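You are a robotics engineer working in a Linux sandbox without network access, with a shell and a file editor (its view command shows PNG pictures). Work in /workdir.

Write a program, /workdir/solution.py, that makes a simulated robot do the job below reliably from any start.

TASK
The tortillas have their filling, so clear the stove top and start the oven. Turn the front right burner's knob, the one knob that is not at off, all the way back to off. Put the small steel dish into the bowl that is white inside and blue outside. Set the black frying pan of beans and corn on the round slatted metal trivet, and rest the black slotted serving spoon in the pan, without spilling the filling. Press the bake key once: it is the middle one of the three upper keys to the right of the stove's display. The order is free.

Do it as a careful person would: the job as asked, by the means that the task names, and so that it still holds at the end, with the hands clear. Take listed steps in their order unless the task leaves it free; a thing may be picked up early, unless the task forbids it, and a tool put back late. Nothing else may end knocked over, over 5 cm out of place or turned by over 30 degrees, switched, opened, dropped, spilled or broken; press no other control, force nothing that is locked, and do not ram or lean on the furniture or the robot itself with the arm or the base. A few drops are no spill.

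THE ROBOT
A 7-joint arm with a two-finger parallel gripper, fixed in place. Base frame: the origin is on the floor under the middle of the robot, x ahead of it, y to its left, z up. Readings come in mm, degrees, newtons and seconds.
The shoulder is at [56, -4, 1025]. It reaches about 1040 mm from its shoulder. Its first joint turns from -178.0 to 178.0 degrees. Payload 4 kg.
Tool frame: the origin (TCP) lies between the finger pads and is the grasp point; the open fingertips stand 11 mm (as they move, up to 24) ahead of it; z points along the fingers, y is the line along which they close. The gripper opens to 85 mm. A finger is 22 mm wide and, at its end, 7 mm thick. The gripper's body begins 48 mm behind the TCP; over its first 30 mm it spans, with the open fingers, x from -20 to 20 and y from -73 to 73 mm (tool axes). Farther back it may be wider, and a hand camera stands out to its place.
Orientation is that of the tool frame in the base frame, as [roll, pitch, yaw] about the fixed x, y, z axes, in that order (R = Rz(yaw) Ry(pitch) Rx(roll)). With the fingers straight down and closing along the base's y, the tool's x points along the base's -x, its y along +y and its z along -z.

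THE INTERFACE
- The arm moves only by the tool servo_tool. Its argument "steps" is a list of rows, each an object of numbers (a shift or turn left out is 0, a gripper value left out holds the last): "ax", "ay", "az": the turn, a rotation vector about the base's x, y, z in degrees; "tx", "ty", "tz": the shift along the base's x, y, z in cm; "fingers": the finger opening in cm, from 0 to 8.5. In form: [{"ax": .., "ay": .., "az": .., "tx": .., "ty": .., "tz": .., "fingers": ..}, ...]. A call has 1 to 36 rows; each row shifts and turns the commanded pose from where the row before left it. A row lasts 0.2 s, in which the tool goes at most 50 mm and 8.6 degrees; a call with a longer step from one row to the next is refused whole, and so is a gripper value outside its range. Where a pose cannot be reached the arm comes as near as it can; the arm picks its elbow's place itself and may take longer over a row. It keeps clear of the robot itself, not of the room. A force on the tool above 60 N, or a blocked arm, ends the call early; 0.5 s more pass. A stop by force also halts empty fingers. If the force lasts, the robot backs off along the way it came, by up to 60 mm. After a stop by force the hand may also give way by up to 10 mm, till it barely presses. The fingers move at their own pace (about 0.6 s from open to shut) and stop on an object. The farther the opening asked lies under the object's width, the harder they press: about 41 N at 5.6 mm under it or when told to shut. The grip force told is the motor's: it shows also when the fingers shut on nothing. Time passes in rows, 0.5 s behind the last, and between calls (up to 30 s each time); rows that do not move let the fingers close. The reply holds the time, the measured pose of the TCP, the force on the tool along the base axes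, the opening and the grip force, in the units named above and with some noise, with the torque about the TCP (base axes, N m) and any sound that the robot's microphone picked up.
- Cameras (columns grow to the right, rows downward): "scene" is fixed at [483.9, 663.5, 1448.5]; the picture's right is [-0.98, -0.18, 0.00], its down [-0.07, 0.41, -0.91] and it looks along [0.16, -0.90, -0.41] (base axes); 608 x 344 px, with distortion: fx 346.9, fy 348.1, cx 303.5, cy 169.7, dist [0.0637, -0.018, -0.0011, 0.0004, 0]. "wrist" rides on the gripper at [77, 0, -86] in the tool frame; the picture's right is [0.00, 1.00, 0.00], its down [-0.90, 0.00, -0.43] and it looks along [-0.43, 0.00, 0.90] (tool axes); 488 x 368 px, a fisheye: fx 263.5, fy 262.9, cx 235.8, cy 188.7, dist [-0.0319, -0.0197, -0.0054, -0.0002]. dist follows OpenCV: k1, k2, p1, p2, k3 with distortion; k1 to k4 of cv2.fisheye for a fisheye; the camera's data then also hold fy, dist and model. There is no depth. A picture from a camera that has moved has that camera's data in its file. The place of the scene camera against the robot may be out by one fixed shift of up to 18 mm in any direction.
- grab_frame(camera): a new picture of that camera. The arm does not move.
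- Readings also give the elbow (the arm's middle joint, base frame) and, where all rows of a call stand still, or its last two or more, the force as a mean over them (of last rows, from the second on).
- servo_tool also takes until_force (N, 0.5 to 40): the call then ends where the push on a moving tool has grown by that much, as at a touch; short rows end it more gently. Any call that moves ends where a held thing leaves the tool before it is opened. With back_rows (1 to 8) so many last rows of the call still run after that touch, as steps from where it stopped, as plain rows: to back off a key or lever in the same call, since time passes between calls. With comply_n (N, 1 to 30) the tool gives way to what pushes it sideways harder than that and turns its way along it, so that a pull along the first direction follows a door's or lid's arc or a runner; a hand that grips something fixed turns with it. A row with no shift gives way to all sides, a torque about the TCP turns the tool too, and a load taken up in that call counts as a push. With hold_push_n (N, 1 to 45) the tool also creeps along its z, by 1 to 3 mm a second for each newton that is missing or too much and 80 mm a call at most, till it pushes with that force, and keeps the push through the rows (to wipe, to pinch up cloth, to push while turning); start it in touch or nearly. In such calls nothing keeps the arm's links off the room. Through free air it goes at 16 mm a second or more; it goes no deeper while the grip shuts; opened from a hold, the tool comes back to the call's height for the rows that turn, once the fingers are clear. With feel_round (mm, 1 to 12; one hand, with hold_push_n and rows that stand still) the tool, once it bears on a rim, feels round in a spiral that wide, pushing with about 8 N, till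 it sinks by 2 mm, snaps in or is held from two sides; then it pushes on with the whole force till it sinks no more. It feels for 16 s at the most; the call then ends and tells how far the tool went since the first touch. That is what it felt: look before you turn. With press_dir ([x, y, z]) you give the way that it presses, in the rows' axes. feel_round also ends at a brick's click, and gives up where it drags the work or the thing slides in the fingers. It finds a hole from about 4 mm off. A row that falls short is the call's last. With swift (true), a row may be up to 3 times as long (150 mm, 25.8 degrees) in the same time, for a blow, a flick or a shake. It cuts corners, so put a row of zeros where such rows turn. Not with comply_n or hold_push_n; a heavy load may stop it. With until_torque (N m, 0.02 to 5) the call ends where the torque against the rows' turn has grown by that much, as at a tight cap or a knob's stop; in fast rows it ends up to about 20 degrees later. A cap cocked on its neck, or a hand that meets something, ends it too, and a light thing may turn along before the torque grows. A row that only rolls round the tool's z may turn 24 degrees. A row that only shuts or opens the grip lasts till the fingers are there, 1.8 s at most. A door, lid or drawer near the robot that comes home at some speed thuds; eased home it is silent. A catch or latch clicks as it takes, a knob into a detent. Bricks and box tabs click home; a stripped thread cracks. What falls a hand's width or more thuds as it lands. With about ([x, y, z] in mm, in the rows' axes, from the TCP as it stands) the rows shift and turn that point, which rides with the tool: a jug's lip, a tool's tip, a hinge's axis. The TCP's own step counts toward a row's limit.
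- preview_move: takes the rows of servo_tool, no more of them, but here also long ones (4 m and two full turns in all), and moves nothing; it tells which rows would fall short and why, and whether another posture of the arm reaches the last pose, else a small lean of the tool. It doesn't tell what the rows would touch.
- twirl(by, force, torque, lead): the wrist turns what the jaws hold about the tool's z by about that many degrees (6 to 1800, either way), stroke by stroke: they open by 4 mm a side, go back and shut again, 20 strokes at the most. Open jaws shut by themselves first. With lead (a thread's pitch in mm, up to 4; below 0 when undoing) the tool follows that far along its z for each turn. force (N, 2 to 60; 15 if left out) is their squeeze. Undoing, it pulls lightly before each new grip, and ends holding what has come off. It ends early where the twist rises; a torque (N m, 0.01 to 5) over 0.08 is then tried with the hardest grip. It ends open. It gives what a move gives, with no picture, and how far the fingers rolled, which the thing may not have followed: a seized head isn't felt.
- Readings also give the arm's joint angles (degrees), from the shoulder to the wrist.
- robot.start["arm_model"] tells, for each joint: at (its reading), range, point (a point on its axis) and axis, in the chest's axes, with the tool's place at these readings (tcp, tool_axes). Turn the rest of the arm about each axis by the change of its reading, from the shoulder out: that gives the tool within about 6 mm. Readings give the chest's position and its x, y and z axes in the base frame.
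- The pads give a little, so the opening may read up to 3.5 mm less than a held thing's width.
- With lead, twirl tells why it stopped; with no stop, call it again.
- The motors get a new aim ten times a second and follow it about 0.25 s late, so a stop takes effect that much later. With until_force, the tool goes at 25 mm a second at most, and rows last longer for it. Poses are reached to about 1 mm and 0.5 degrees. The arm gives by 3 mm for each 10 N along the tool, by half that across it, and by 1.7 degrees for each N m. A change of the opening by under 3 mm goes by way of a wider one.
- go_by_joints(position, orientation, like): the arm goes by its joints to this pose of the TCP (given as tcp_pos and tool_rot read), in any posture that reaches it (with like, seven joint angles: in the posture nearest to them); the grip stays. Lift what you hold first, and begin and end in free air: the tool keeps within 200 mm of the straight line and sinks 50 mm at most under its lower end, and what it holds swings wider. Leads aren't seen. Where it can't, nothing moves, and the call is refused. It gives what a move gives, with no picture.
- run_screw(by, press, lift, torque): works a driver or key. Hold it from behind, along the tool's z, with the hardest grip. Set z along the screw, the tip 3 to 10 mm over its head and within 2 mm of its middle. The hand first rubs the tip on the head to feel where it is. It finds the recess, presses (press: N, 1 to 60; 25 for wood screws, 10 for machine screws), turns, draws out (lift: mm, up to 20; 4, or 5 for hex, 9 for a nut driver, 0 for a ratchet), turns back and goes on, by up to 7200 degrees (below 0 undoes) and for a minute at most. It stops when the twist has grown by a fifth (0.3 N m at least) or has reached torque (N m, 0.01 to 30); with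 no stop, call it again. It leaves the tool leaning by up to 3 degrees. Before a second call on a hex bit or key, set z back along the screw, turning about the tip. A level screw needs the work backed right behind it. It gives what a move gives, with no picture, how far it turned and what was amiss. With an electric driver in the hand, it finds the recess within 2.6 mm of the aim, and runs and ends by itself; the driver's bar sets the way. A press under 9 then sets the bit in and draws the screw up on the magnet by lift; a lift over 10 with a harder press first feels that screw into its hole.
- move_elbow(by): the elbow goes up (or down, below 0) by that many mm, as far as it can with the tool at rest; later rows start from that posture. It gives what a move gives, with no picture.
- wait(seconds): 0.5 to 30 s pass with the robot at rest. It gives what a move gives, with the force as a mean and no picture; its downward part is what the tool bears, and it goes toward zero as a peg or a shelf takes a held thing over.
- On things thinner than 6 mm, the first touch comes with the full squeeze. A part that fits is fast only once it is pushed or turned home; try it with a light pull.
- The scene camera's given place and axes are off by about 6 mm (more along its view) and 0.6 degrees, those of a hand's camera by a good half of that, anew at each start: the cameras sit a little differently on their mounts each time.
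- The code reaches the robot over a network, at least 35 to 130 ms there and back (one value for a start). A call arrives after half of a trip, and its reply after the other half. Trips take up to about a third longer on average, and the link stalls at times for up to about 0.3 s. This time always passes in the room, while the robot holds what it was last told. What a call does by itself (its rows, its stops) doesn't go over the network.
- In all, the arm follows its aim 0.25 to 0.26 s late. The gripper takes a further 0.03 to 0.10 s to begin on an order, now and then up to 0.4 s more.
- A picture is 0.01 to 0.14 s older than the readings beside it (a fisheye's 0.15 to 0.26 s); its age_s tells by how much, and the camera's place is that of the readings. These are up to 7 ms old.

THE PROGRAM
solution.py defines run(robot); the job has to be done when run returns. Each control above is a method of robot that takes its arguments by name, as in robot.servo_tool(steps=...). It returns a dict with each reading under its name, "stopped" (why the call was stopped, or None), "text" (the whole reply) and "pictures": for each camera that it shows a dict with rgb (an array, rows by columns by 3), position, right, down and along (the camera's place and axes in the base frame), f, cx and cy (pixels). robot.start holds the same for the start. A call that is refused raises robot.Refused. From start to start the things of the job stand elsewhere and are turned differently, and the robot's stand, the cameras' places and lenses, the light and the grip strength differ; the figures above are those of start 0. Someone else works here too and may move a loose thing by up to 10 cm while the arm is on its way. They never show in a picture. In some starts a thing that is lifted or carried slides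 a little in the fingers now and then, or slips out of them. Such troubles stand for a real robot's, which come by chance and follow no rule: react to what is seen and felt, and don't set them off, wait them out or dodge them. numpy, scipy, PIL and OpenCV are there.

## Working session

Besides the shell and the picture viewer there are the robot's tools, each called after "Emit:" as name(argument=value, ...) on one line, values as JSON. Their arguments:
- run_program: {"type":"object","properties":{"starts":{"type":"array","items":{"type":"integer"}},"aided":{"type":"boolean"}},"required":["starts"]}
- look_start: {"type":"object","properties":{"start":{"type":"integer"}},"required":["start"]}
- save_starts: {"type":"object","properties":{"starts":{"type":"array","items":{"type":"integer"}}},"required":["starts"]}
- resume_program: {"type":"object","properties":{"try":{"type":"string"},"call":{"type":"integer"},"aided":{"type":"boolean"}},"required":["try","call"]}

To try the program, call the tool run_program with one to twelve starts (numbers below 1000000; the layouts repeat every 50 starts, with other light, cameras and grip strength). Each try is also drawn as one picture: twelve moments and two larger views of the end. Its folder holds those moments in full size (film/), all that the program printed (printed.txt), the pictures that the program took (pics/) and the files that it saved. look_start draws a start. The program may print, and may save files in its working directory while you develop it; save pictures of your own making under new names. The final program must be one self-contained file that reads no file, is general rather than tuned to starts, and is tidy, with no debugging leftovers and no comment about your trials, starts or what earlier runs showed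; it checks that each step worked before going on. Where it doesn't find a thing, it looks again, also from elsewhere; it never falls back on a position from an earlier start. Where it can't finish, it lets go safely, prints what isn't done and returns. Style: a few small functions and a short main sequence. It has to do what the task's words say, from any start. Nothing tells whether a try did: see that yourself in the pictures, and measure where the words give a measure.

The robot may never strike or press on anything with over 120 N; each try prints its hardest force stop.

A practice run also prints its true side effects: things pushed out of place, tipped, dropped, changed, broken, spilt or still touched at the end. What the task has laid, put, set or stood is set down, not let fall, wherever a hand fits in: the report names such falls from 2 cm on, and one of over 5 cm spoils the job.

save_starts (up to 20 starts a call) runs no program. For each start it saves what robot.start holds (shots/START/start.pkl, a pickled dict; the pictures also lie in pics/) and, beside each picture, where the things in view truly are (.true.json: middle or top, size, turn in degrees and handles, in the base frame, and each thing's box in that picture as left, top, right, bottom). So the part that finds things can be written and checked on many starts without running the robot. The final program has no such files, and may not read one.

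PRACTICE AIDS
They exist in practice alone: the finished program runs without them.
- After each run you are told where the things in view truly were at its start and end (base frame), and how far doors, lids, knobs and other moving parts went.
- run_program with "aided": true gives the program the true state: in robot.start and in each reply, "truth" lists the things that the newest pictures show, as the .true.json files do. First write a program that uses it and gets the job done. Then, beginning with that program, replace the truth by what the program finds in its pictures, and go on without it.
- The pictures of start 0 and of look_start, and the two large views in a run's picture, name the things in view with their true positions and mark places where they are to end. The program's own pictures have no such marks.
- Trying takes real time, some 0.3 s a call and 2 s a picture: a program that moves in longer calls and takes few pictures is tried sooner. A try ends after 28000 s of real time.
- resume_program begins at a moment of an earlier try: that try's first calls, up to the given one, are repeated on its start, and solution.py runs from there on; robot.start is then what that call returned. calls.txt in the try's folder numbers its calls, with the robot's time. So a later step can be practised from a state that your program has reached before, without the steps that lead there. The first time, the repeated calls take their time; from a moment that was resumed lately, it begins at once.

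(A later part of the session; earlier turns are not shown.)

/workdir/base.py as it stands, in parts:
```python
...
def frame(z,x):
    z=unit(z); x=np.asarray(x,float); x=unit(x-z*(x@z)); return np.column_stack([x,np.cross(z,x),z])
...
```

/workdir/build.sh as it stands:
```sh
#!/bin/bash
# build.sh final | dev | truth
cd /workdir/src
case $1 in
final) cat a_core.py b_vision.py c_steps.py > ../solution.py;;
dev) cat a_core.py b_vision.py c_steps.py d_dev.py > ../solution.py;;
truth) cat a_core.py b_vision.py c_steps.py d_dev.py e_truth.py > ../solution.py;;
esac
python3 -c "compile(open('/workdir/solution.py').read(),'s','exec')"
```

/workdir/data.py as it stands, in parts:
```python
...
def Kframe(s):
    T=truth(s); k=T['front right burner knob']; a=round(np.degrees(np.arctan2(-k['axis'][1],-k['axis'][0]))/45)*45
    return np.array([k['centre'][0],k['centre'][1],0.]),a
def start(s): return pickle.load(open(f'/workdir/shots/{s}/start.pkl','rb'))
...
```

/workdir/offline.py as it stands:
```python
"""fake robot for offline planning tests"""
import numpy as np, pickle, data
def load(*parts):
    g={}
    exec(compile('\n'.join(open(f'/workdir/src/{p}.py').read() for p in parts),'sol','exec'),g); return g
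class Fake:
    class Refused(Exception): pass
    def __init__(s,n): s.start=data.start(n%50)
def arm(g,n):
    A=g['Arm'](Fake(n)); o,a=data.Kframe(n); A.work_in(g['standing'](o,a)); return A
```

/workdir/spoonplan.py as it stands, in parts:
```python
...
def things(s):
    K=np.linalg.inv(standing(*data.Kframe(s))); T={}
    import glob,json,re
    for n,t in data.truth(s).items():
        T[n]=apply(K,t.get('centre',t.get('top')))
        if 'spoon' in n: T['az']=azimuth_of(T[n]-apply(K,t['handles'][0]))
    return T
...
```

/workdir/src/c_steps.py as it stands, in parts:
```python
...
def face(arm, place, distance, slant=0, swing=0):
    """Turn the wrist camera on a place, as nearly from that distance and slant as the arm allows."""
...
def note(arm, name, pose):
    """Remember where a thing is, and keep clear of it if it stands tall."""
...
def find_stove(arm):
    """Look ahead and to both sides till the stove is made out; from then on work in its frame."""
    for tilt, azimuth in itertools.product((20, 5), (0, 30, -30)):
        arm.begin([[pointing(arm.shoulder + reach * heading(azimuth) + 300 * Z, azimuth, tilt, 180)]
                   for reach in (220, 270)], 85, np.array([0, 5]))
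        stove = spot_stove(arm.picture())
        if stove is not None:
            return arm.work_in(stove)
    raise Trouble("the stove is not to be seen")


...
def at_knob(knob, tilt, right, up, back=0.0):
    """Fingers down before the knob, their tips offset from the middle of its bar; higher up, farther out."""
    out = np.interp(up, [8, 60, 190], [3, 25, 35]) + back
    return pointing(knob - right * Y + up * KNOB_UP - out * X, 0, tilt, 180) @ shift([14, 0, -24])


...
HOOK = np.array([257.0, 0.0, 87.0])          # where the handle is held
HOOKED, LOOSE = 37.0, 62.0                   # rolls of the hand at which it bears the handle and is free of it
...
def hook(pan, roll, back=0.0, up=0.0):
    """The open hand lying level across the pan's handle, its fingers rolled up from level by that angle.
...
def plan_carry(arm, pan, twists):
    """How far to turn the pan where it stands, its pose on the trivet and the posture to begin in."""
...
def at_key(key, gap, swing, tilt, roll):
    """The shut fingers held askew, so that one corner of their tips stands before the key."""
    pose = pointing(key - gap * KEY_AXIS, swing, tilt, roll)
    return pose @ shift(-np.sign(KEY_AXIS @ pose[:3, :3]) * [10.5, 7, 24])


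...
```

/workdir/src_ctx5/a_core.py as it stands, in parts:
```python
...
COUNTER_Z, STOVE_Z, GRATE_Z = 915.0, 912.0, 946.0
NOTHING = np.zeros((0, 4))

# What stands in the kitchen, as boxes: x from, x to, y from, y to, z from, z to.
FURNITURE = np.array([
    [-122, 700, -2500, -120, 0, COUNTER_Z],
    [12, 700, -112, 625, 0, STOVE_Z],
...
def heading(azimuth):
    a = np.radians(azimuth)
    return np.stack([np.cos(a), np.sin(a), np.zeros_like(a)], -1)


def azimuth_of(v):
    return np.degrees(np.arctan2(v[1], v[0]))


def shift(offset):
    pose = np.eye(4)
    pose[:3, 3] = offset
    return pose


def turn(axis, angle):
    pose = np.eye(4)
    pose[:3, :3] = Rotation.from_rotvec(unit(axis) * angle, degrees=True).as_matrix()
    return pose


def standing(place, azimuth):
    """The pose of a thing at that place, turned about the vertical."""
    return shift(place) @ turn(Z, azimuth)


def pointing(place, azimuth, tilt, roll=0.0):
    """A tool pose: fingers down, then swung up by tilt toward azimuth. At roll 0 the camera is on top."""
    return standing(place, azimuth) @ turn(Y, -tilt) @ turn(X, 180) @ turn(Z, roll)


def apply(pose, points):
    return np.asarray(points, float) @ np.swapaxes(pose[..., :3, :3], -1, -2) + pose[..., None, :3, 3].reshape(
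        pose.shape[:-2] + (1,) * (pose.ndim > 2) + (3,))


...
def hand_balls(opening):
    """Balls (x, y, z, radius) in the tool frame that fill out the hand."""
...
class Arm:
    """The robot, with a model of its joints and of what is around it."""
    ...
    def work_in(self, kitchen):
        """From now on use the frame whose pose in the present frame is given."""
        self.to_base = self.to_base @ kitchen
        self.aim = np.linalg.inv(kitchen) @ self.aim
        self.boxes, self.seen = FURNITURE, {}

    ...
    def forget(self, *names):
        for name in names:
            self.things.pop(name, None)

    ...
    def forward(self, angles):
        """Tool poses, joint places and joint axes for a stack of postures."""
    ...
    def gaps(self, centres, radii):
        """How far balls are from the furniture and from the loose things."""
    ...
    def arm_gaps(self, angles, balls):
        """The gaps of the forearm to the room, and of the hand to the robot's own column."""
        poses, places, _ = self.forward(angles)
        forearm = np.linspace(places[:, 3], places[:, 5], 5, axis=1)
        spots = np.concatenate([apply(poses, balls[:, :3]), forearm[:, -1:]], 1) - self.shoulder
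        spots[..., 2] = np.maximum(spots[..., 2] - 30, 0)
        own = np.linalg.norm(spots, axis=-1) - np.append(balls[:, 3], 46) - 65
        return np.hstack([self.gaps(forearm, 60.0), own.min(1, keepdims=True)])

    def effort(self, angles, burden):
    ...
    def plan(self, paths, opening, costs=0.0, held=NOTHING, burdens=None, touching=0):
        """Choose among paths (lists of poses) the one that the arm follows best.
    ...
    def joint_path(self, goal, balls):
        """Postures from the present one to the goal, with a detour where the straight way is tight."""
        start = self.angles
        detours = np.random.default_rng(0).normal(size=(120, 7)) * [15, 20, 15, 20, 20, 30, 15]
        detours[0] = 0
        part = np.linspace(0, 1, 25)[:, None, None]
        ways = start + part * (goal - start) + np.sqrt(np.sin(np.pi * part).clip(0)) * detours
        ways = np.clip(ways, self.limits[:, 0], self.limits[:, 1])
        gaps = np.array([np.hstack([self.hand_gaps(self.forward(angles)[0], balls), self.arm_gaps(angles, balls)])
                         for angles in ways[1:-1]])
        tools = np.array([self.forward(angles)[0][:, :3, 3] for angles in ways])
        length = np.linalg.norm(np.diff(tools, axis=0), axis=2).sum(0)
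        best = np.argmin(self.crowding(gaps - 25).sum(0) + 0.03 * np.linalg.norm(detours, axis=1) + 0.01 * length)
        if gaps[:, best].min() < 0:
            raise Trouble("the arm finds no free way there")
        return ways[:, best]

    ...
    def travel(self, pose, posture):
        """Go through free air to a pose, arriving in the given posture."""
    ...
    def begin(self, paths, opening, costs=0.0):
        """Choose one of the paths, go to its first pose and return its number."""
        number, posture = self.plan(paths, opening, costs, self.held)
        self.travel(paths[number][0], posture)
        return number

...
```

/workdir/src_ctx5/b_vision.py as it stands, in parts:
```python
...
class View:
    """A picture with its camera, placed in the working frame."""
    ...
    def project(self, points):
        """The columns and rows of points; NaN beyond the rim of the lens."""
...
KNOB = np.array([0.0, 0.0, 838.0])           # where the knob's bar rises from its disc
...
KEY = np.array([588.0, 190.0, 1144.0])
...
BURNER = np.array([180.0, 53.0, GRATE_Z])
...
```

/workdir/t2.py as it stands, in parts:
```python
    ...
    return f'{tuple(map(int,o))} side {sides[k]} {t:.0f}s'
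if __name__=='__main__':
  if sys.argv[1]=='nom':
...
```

View /tmp/a.png

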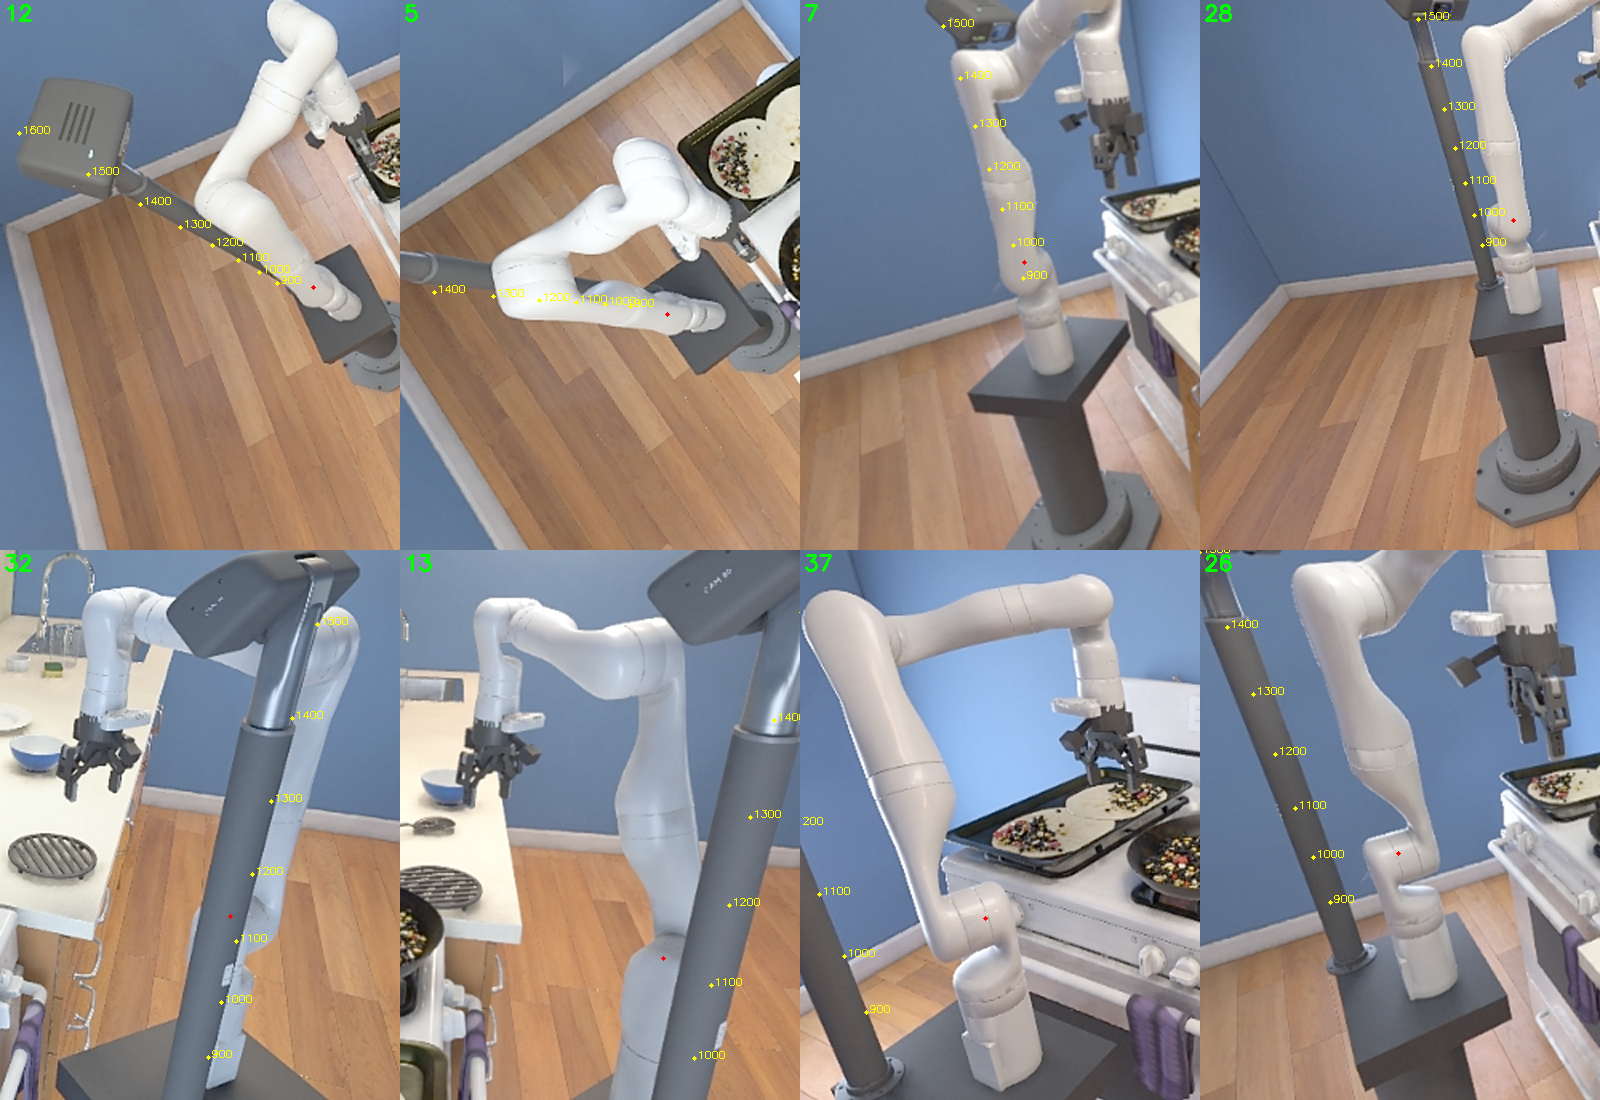

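```bash
cd /workdir; cat > t.py <<'E'
import offline,data,numpy as np,cv2,sys
G=offline.load('a_core','b_vision','c_steps'); globals().update({k:v for k,v in G.items() if not k.startswith('__')})
ims=[]; B=np.array(sys.argv[1:],float).reshape(-1,6); F=2.0
for s,x0 in ((12,0),(7,20),(28,0),(32,408),(13,408),(21,0)):
    c=data.start(s)['pictures']['scene']; v=View(c,np.eye(4)); im=cv2.resize((255*(c['rgb'][:180,x0:x0+200,::-1]/255.)**.6).astype(np.uint8),None,fx=F,fy=F,interpolation=cv2.INTER_CUBIC)
    for b in B:
        C=np.array(list(itertools.product(b[:2],b[2:4],b[4:])))
        for p,q in itertools.combinations(C,2):
            if (p!=q).sum()==1:
                u,w=v.project(np.linspace(p,q,40))
                for a,d in zip(u,w):
                    if np.isfinite(a): cv2.circle(im,(int((a-x0+.5)*F),int((d+.5)*F)),0,(0,255,255),-1)
    cv2.putText(im,str(s),(4,20),0,.7,(0,255,0),2); ims.append(im)
cv2.imwrite('/tmp/a.png',np.vstack([np.hstack(ims[:3]),np.hstack(ims[3:])]))
E
python3 t.py -90 35 100 200 1470 1580 -87 -33 123 177 900 1470
```

```text
(no output)
```

View /tmp/a.png

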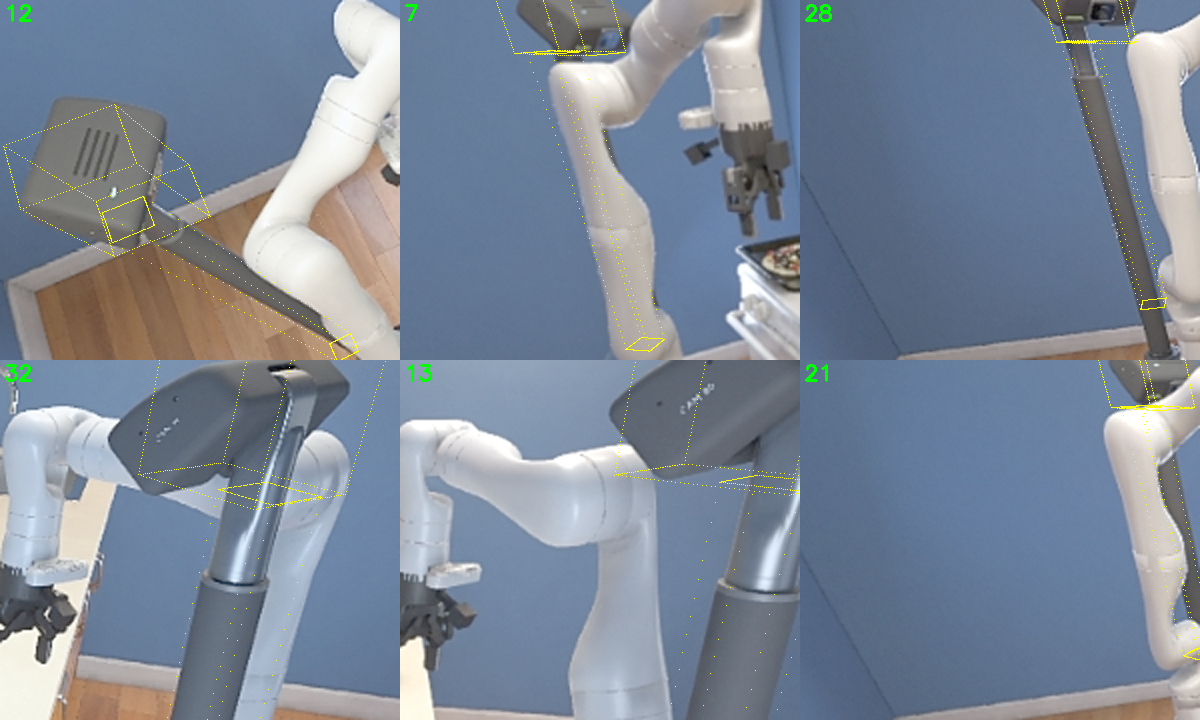

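```bash
cd /workdir; cat offline.py; cat > t.py <<'E'
import offline,data,numpy as np,re,glob,ast
G=offline.load('a_core','b_vision','c_steps'); globals().update({k:v for k,v in G.items() if not k.startswith('__')})
np.set_printoptions(suppress=True,precision=0,linewidth=200)
A=offline.arm(G,0); A.to_base=np.eye(4)
def cl(q):
    q=np.atleast_2d(q).astype(float); _,P,_=A.forward(q)
    pts=np.concatenate([np.linspace(P[:,1],P[:,3],8,axis=1),np.linspace(P[:,3],P[:,5],6,axis=1)],1)
    return np.hypot(pts[...,0]+66,pts[...,1]-156).min(1),np.linalg.norm(pts-[-40,150,1530],axis=-1).min(1),P[:,3]
print('hit',cl([-84,-10,-40,67,-25,108,-147]),'goal',cl([-54,-15,-27,67,-17,108,-160]))
print('starts',sorted((int(cl(data.start(s)['joint angles'])[1][0]),s) for s in range(40))[:6])
OK=[];RF=[];SV=[]
for f in glob.glob('runs/0[34]*/log.txt')+glob.glob('runs/02[4-9]*/log.txt'):
    prev=None; ref=None
    for l in open(f):
        m=re.search(r' q \[([^]]*)\]',l)
        if 'go_by_joints REFUSED' in l and prev is not None:
            d=ast.literal_eval(re.search(r'\{.*\}',l).group(0)); ref=np.array(d['like']); RF.append((prev,ref,f,l.split('{')[0].split('REFUSED')[1],l.split('<')[-2:]))
        elif m:
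            q=np.array(m.group(1).split(),float)
            if ' go_by t' in l and prev is not None: OK.append((prev,q,f))
            elif ref is not None: SV.append((np.abs(q-ref).max(),f[5:18],l.split()[0],q,ref))
            ref=None; prev=q
print(len(OK),len(RF),set(r[3] for r in RF))
for name,S in(('ok',OK),('ref',RF)):
    C=np.array([[c.min() for c in cl(np.linspace(r[0],r[1],6))[:2]] for r in S]); print(name,'mast',np.percentile(C[:,0],[0,1,5,20,50]),'head',np.percentile(C[:,1],[0,1,5,20,50]))
C=[(int(cl(r[1])[1][0]),r[1],r[2][5:18]) for r in OK]
for c in sorted(C,key=lambda c:c[0])[:8]: print(c)
print('servo fallback deviation',np.percentile([s[0] for s in SV],[50,80,90,97,100]))
for s in sorted(SV,key=lambda s:-s[0])[:10]: print(s)
E
OMP_NUM_THREADS=1 timeout 500 python3 t.py
```

```text
"""fake robot for offline planning tests"""
import numpy as np, pickle, data
def load(*parts):
    g={}
    exec(compile('\n'.join(open(f'/workdir/src/{p}.py').read() for p in parts),'sol','exec'),g); return g
class Fake:
    class Refused(Exception): pass
    def __init__(s,n): s.start=data.start(n%50)
def arm(g,n):
    A=g['Arm'](Fake(n)); o,a=data.Kframe(n); A.work_in(g['standing'](o,a)); return A
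hit (array([137.]), array([145.]), array([[  45.,   76., 1439.]])) goal (array([89.]), array([121.]), array([[ -11.,   87., 1431.]]))
starts [(202, 16), (202, 32), (208, 2), (208, 4), (211, 3), (211, 8)]
9771 65 {' it found no way there; nothing moved '}
ok mast [ 44. 116. 160. 197. 201.] head [112. 136. 169. 209. 319.]
ref mast [ 9.  9. 43. 66. 88.] head [105. 105. 114. 117. 121.]
(118, array([ -59.,  -16.,  -30.,   67.,  -18.,  108., -160.]), '039_start9/lo')
(118, array([ -60.,  -16.,  -31.,   67.,  -18.,  108., -160.]), '041_start1017')
(118, array([ -59.,  -16.,  -30.,   67.,  -18.,  108., -160.]), '040_start9/lo')
(118, array([ -59.,  -16.,  -30.,   67.,  -18.,  108., -160.]), '025_start9/lo')
(119, array([ -54.,  -16.,  -26.,   67.,  -17.,  108., -160.]), '031_start329/')
(120, array([ -68.,  -16.,  -26.,   67.,  -23.,  110., -116.]), '025_start134/')
(121, array([ -53.,  -15.,  -26.,   67.,  -16.,  108., -161.]), '030_start327/')
(121, array([ -53.,  -15.,  -27.,   67.,  -16.,  108., -162.]), '030_start318/')
servo fallback deviation [26. 32. 34. 47. 51.]
(np.float64(51.0), '032_start425/', '229', array([-83., -28., -22.,  81., -15.,  90.,  42.]), array([-32., -22., -10.,  81.,  13.,  89.,  12.]))
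(np.float64(49.0), '040_start621/', '8', array([-80., -13., -48.,  63., -30., 110., -73.]), array([-31.,  -7., -20.,  64., -16., 105., -87.]))
(np.float64(47.0), '033_start13/l', '8', array([-87., -16., -42.,  65., -34., 113., -68.]), array([-40., -10., -20.,  65., -18., 105., -84.]))
(np.float64(46.0), '041_start1006', '8', array([ -15.,  -12.,   -9.,   68.,   -4.,  105., -176.]), array([ -61.,  -16.,  -31.,   67.,  -19.,  108., -160.]))
(np.float64(42.0), '040_start25/l', '219', array([-80., -32., -22.,  82.,  -8.,  84.,  48.]), array([-38., -25., -16.,  82.,  20.,  87.,  20.]))
(np.float64(42.0), '025_start25/l', '217', array([-80., -32., -21.,  82.,  -9.,  84.,  48.]), array([-38., -25., -16.,  82.,  20.,  87.,  20.]))
(np.float64(34.0), '040_start134/', '4', array([ -87.,  -23.,  -33.,   68.,  -32.,  115., -143.]), array([ -53.,  -16.,  -26.,   67.,  -17.,  108., -161.]))
(np.float64(34.0), '039_start134/', '4', array([ -87.,  -23.,  -34.,   67.,  -32.,  116., -144.]), array([ -53.,  -16.,  -26.,   67.,  -17.,  108., -161.]))
(np.float64(34.0), '030_start320/', '4', array([ -87.,  -23.,  -34.,   67.,  -32.,  116., -144.]), array([ -53.,  -16.,  -26.,   67.,  -17.,  108., -161.]))
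(np.float64(33.0), '025_start25/l', '3', array([ -21.,  -13.,  -11.,   68.,   -6.,  106., -172.]), array([ -54.,  -16.,  -26.,   67.,  -17.,  108., -160.]))
```

```bash
cd /workdir; cat > mast.py <<'E'
"""mast.py RUN..: closest approach of the arm's axis to the mast (axis) and its head (centre), by step and kind of move"""
import offline,data,numpy as np,re,glob,sys
from collections import defaultdict
G=offline.load('a_core','b_vision','c_steps'); globals().update({k:v for k,v in G.items() if not k.startswith('__')})
np.set_printoptions(suppress=True,precision=0,linewidth=200)
A=offline.arm(G,0); A.to_base=np.eye(4)
def cl(q):
    q=np.atleast_2d(q).astype(float); _,P,_=A.forward(q)
    pts=np.concatenate([np.linspace(P[:,1],P[:,3],8,axis=1),np.linspace(P[:,3],P[:,5],6,axis=1)],1)
    return np.hypot(pts[...,0]+66,pts[...,1]-156).min(1),np.linalg.norm(pts-[-40,150,1530],axis=-1).min(1)
if __name__=='__main__':
  print('starts',np.min([cl(data.start(s)['joint angles']) for s in range(40)],0).ravel())
  D=defaultdict(list); nref=0
  for f in sum((glob.glob(f'runs/{r}*/log.txt') for r in sys.argv[1:]),[]):
    for l in open(f):
        nref+='REFUSED' in l
        m=re.search(r' q \[([^]]*)\]',l)
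        if m:
            w=re.sub(r':\d+','',l.split()[-1]).split('<'); kind='joints' if w[0]=='go_by_joints' else 'fallback' if 'travel' in w else 'servo'
            D[kind,'face' if 'face' in w else w[-1]].append((np.array(m.group(1).split(),float),f[5:-8],l.split()[0]))
  print('refused',nref)
  for k,R in sorted(D.items()):
    a,b=cl([r[0] for r in R])
    if a.min()<150 or b.min()<200: print(k,len(R),'mast',int(a.min()),R[a.argmin()][1:],'head',int(b.min()),R[b.argmin()][1:],R[b.argmin()][0])
E
OMP_NUM_THREADS=1 timeout 500 python3 mast.py 032 033 034 040 041
```

```text
starts [168. 203.]
refused 47
('fallback', 'face') 17 mast 92 ('040_start25', '219') head 122 ('041_start1012', '214') [-64. -15.  -2. 100. -12.  81.  44.]
('fallback', 'find_stove') 30 mast 82 ('034_start529', '9') head 118 ('034_start529', '9') [ -67.  -17.  -33.   67.  -21.  109. -156.]
('joints', 'face') 3086 mast 81 ('032_start423', '241') head 122 ('041_start1012', '6') [ -73.  -17.  -27.   67.  -25.  111. -114.]
('joints', 'find_stove') 94 mast 82 ('040_start9', '8') head 118 ('041_start1017', '8') [ -60.  -16.  -31.   67.  -18.  108. -160.]
('joints', 'pan_onto_trivet') 227 mast 141 ('040_start25', '175') head 149 ('032_start423', '173') [-81.  -9. -13. 112. -18.  60. -60.]
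('joints', 'press_bake_key') 108 mast 101 ('032_start423', '218') head 128 ('032_start423', '218') [-47. -14.  11.  91.  -7.  78. -16.]
('joints', 'spoon_into_pan') 224 mast 151 ('032_start435', '129') head 163 ('034_start516', '130') [ 82.  18.   1.  71.  26.  88. -87.]
('joints', 'turn_knob_off') 193 mast 156 ('034_start518', '35') head 162 ('034_start518', '35') [ -51.   -6.    2.  111.   -3.   72. -126.]
('servo', 'calibrate_camera') 44 mast 187 ('032_start437', '13') head 188 ('034_start518', '12') [-31.  -2.  -8.  74.  -1.  91.   2.]
('servo', 'pan_onto_trivet') 1103 mast 135 ('032_start423', '155') head 145 ('032_start423', '155') [-63.  -9.   0. 100.  11.  75. -39.]
('servo', 'spoon_into_pan') 434 mast 149 ('034_start516', '134') head 164 ('034_start516', '134') [ 83.  20.   0.  88.  27.  73. -96.]
('servo', 'turn_knob_off') 780 mast 157 ('032_start437', '60') head 162 ('032_start437', '60') [ -49.   -6.    2.  112.   -3.   72. -128.]
```

```bash
cd /workdir; python3 - <<'E'
p='src/a_core.py'; s=open(p).read()
def rep(a,b):
    global s
    assert s.count(a)==1,a
    s=s.replace(a,b)
rep('''NOTHING = np.zeros((0, 4))
''','''NOTHING = np.zeros((0, 4))

# The mast on the robot's own stand and the head on top of it, as balls (x, y, z, radius) in the base frame.
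MAST = np.array([[-66, 156, z, 35] for z in range(1000, 1500, 60)] + [[-40, 150, 1530, 100]], float)
''')
rep('''        """The gaps of the forearm to the room, and of the hand to the robot's own column."""
        poses, places, _ = self.forward(angles)
        forearm = np.linspace(places[:, 3], places[:, 5], 5, axis=1)
''','''        """The gaps of the forearm to the room, of the hand to the robot's own column and of the arm to the mast."""
        poses, places, _ = self.forward(angles)
        upper_arm, forearm = (np.linspace(places[:, joint], places[:, joint + 2], 5, axis=1) for joint in (1, 3))
        links = apply(self.to_base, np.concatenate([upper_arm, forearm], 1))
        mast = np.linalg.norm(links[:, :, None] - MAST[:, :3], axis=-1) - MAST[:, 3] - 70
''')
rep('''        return np.hstack([self.gaps(forearm, 60.0), own.min(1, keepdims=True)])
''','''        return np.c_[self.gaps(forearm, 60.0), own.min(1), mast.min((1, 2))]
''')
rep('''                         for angles in ways[1:-1]])
''','''                         for angles in ways[:-1]])
''')
rep('''        if gaps[:, best].min() < 0:
''','''        if np.any(gaps[:, best] < np.minimum(gaps[0, best] - 3, 0)):
''')
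open(p,'w').write(s)
E
cat > seqplan.py <<'E'
"""offline: the whole sequence of planned postures with a fake robot (no vision); reports troubles and mast clearance"""
from spoonplan import *
import mast,sys
def go(A,pose,posture):
    way=A.joint_path(posture,np.vstack([hand_balls(A.opening),A.held])); A.low=min(A.low,mast.cl(way)[1].min())
    A.reading=dict(A.reading); A.reading['joint angles']=posture; A.aim=pose
Arm.travel=go
for s in range(int(sys.argv[1]),40,2):
    T=things(s); row=[]; A=G['Arm'](offline.Fake(s)); A.low=999
    def t(name,f):
        try: r=f(); row.append(f'{name}:{r}' if r is not None else '')
        except Trouble: row.append('NO:'+name)
    for tilt,az in itertools.product((20,5),(0,30,-30)):
        t('fs',lambda:A.begin([[pointing(A.shoulder+r*heading(az)+300*Z,az,tilt,180)] for r in (220,270)],85,np.array([0,5])) or None)
    o,a=data.Kframe(s); A.work_in(standing(o,a)); pan=standing(BURNER,-95.5)
    t('f',lambda:face(A,[170,0,945],494)); t('f',lambda:face(A,[180,53,976],380)); note(A,'pan',pan)
    for y,sl in ((-250,0),(-400,0),(-650,20),(-750,40)): t('f',lambda:face(A,[130,y,915],280,sl))
    t('sv',lambda:face(A,[150,0,912],500,10))
    tilts=np.array([4,8,12,16,20]); t('knob',lambda:tilts[A.begin([[at_knob(KNOB,tl,0,up) for up in (190,60,8,-14)] for tl in tilts],50,2*tilts)])
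    if 'trivet' in T:
        A.seen['trivet']=standing([*T['trivet'][:2],915],0); t('f',lambda:face(A,T['trivet'],300))
        def carry():
            tw,goal,q=plan_carry(A,pan,(0,-20,-10,10,15,20,25,30,35,40)); p=pan@turn(Z,tw)
            if tw:
                opts=list(itertools.product((0,15,30),(0,180))); paths=[]
                for tl,roll in opts:
                    g=shift(HOOK)@pointing([0,0,0],0,tl,roll)@shift(-8*Z); arc=[pan@turn(Z,x)@g for x in np.linspace(0,tw,7)]; paths.append([shift(90*Z)@arc[0]]+arc+[shift(90*Z)@arc[-1]])
                A.forget('pan handle'); n=A.begin(paths,65,np.array([x for x,_ in opts])); note(A,'pan',p); face(A,T['trivet'],300)
            A.travel(hook(p,LOOSE,45,90),q); A.forget('pan','pan handle'); note(A,'pan',goal); face(A,goal[:3,3]+30*Z,380)
            return tw,int(azimuth_of(goal[:3,0]))
        t('carry',carry)
    o=list(itertools.product((18,-18,26,-26),(60,68),(0,180)))
    def key():
        paths=[[at_key(KEY,g,*sl) for g in (110,12,-15)] for sl in o]; n,q=A.plan(paths,0,np.array([abs(a)+b+c/10 for a,b,c in o]),touching=1); A.travel(paths[n][0],q)
    t('key',key)
    print(s,*[r for r in row if r],'head',int(A.low),flush=True)
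E
(OMP_NUM_THREADS=1 timeout 570 python3 seqplan.py 0 > /tmp/p0.txt 2>&1 &  OMP_NUM_THREADS=1 timeout 570 python3 seqplan.py 1 > /tmp/p1.txt 2>&1; wait); cat /tmp/p0.txt /tmp/p1.txt | sort -n | cut -c1-150
```

```text
0 fs:1 fs:1 fs:1 NO:fs NO:fs NO:fs knob:4 carry:(0, -119) head 190
1 fs:1 fs:1 fs:1 NO:fs NO:fs NO:fs knob:4 carry:(0, -119) head 190
2 fs:1 fs:1 fs:1 NO:fs NO:fs NO:fs knob:4 carry:(25, -89) head 179
3 fs:1 fs:1 fs:1 NO:fs NO:fs NO:fs knob:8 carry:(0, -119) head 191
4 fs:1 fs:1 fs:1 NO:fs NO:fs NO:fs knob:8 carry:(0, -109) head 191
5 fs:1 fs:1 fs:1 NO:fs NO:fs NO:fs knob:8 carry:(0, -119) head 181
6 fs:1 fs:1 fs:1 NO:fs NO:fs NO:fs knob:8 carry:(0, -115) head 182
7 fs:1 fs:1 fs:1 NO:fs NO:fs NO:fs knob:8 carry:(0, -115) head 191
8 fs:1 fs:1 fs:1 NO:fs NO:fs NO:fs knob:4 carry:(20, -125) head 189
9 fs:1 fs:1 fs:1 NO:fs NO:fs NO:fs knob:4 carry:(0, -119) head 190
10 fs:1 fs:1 fs:1 NO:fs NO:fs NO:fs knob:4 carry:(0, -115) head 169
11 fs:1 fs:1 fs:1 NO:fs NO:fs NO:fs knob:8 carry:(0, -115) head 189
12 fs:1 fs:1 fs:1 NO:fs NO:fs NO:fs knob:4 carry:(0, -115) head 172
13 fs:1 fs:1 fs:1 NO:fs NO:fs NO:fs knob:4 carry:(0, -115) head 192
14 fs:1 fs:1 fs:1 NO:fs NO:fs NO:fs knob:4 carry:(0, -115) head 172
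15 fs:1 fs:1 fs:1 NO:fs NO:fs NO:fs knob:4 carry:(0, -125) head 173
16 fs:1 fs:1 fs:1 NO:fs NO:fs NO:fs knob:4 carry:(20, -109) head 182
17 fs:1 fs:1 fs:1 NO:fs NO:fs NO:fs knob:4 carry:(0, -119) head 172
18 fs:1 fs:1 fs:1 NO:fs NO:fs NO:fs knob:4 carry:(0, -119) head 173
19 fs:1 fs:1 fs:1 NO:fs NO:fs NO:fs knob:4 carry:(0, -119) head 172
20 fs:1 fs:1 fs:1 NO:fs NO:fs NO:fs knob:4 carry:(0, -119) head 172
21 fs:1 fs:1 fs:1 NO:fs NO:fs NO:fs knob:8 carry:(0, -115) head 191
22 fs:1 fs:1 fs:1 NO:fs NO:fs NO:fs knob:4 carry:(20, -119) head 189
23 fs:1 fs:1 fs:1 NO:fs NO:fs NO:fs knob:8 carry:(30, -80) head 179
24 fs:1 fs:1 fs:1 NO:fs NO:fs NO:fs knob:8 carry:(0, -115) head 191
25 fs:1 fs:1 fs:1 NO:fs NO:fs NO:fs knob:8 carry:(15, -95) head 182
26 fs:1 fs:1 fs:1 NO:fs NO:fs NO:fs knob:8 carry:(0, -125) head 186
27 fs:1 fs:1 fs:1 NO:fs NO:fs NO:fs knob:4 carry:(0, -115) head 172
28 fs:1 fs:1 fs:1 NO:fs NO:fs NO:fs knob:4 carry:(0, -109) head 190
29 fs:1 fs:1 fs:1 NO:fs NO:fs NO:fs knob:4 carry:(0, -125) head 190
30 fs:1 fs:1 fs:1 NO:fs NO:fs NO:fs knob:4 carry:(30, -85) head 181
31 fs:1 fs:1 fs:1 NO:fs NO:fs NO:fs knob:8 carry:(0, -119) head 191
32 fs:1 fs:1 fs:1 NO:fs NO:fs NO:fs knob:4 carry:(20, -100) head 181
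33 fs:1 fs:1 fs:1 NO:fs NO:fs NO:fs knob:4 carry:(0, -109) head 172
34 fs:1 fs:1 fs:1 NO:fs NO:fs NO:fs knob:4 carry:(0, -135) head 172
35 fs:1 fs:1 fs:1 NO:fs NO:fs NO:fs knob:4 carry:(20, -115) head 181
36 fs:1 fs:1 fs:1 NO:fs NO:fs NO:fs knob:8 carry:(0, -115) head 188
37 fs:1 fs:1 fs:1 NO:fs NO:fs NO:fs knob:4 carry:(0, -115) head 171
38 fs:1 fs:1 fs:1 NO:fs NO:fs NO:fs knob:8 carry:(0, -109) head 191
39 fs:1 fs:1 fs:1 NO:fs NO:fs NO:fs knob:8 carry:(0, -109) head 191
```

```bash
cd /workdir; grep -n "MAST\|gaps\[0, best\]" src/a_core.py
cat > t.py <<'E'
from spoonplan import *
import mast
for s in (0,6):
  for tilt,az in itertools.product((20,5,35),(0,30,-30)):
    row=[]
    for r in (220,270,320,370):
        A=G['Arm'](offline.Fake(s))
        try:
            n,q=A.plan([[pointing(A.shoulder+r*heading(az)+300*Z,az,tilt,180)]],85,np.zeros(1)); row.append(f'{r}:q2={q[1]:.0f},q6={q[5]:.0f},head{mast.cl(q)[1][0]:.0f}')
        except Trouble: row.append(f'{r}:NO')
    print(s,tilt,az,*row)
E
OMP_NUM_THREADS=1 timeout 500 python3 t.py; grep -h "spot_stove" runs/03[2-4]*/log.txt runs/04*/log.txt | awk '{print $4,$6}' | sort | uniq -c
```

```text
23:MAST = np.array([[-66, 156, z, 35] for z in range(1000, 1500, 60)] + [[-40, 150, 1530, 100]], float)
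257:        mast = np.linalg.norm(links[:, :, None] - MAST[:, :3], axis=-1) - MAST[:, 3] - 70
348:        if np.any(gaps[:, best] < np.minimum(gaps[0, best] - 3, 0)):
0 20 0 220:q2=-22,q6=110,head230 270:q2=-17,q6=108,head245 320:q2=-15,q6=-106,head266 370:q2=-12,q6=105,head276
0 20 30 220:q2=-22,q6=111,head221 270:q2=-18,q6=108,head235 320:q2=-15,q6=-106,head254 370:q2=-12,q6=105,head262
0 20 -30 220:q2=-21,q6=110,head205 270:q2=-19,q6=109,head237 320:q2=-15,q6=108,head182 370:q2=-7,q6=104,head193
0 5 0 220:NO 270:NO 320:NO 370:NO
0 5 30 220:NO 270:NO 320:NO 370:NO
0 5 -30 220:NO 270:NO 320:NO 370:NO
0 35 0 220:q2=-32,q6=99,head211 270:q2=-28,q6=95,head237 320:q2=-24,q6=91,head260 370:q2=-20,q6=87,head272
0 35 30 220:q2=-32,q6=99,head194 270:q2=-28,q6=96,head212 320:q2=-24,q6=91,head235 370:q2=-20,q6=88,head254
0 35 -30 220:q2=-32,q6=99,head196 270:q2=-29,q6=103,head176 320:q2=-25,q6=97,head188 370:q2=-21,q6=92,head187
6 20 0 220:q2=-20,q6=110,head228 270:q2=-17,q6=108,head254 320:q2=-17,q6=108,head290 370:q2=-10,q6=104,head263
6 20 30 220:q2=-20,q6=110,head223 270:q2=-17,q6=108,head241 320:q2=-17,q6=108,head269 370:q2=-10,q6=104,head254
6 20 -30 220:q2=-20,q6=110,head202 270:q2=-18,q6=108,head234 320:q2=-17,q6=108,head276 370:q2=-10,q6=104,head248
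6 5 0 220:NO 270:NO 320:NO 370:NO
6 5 30 220:NO 270:NO 320:NO 370:NO
6 5 -30 220:NO 270:NO 320:NO 370:NO
6 35 0 220:q2=-31,q6=98,head210 270:q2=-27,q6=95,head238 320:q2=-23,q6=91,head260 370:q2=-18,q6=86,head267
6 35 30 220:q2=-31,q6=98,head196 270:q2=-27,q6=94,head216 320:q2=-23,q6=90,head238 370:q2=-18,q6=86,head251
6 35 -30 220:q2=-31,q6=98,head194 270:q2=-27,q6=95,head227 320:q2=-23,q6=91,head242 370:q2=-18,q6=86,head246
     44 0 ok
```

```bash
cd /workdir; python3 - <<'E'
p='src/c_steps.py'; s=open(p).read()
a='''    for tilt, azimuth in itertools.product((20, 5), (0, 30, -30)):
        arm.begin([[pointing(arm.shoulder + reach * heading(azimuth) + 300 * Z, azimuth, tilt, 180)]
                   for reach in (220, 270)], 85, np.array([0, 5]))
'''
b='''    for tilt, azimuth in itertools.product((20, 30), (0, 30, -30)):
        arm.begin([[pointing(arm.shoulder + 270 * heading(azimuth) + 300 * Z, azimuth, tilt, 180)]], 85)
'''
assert s.count(a)==1; open(p,'w').write(s.replace(a,b))
E
./build.sh dev && echo built
```

```text
built
```

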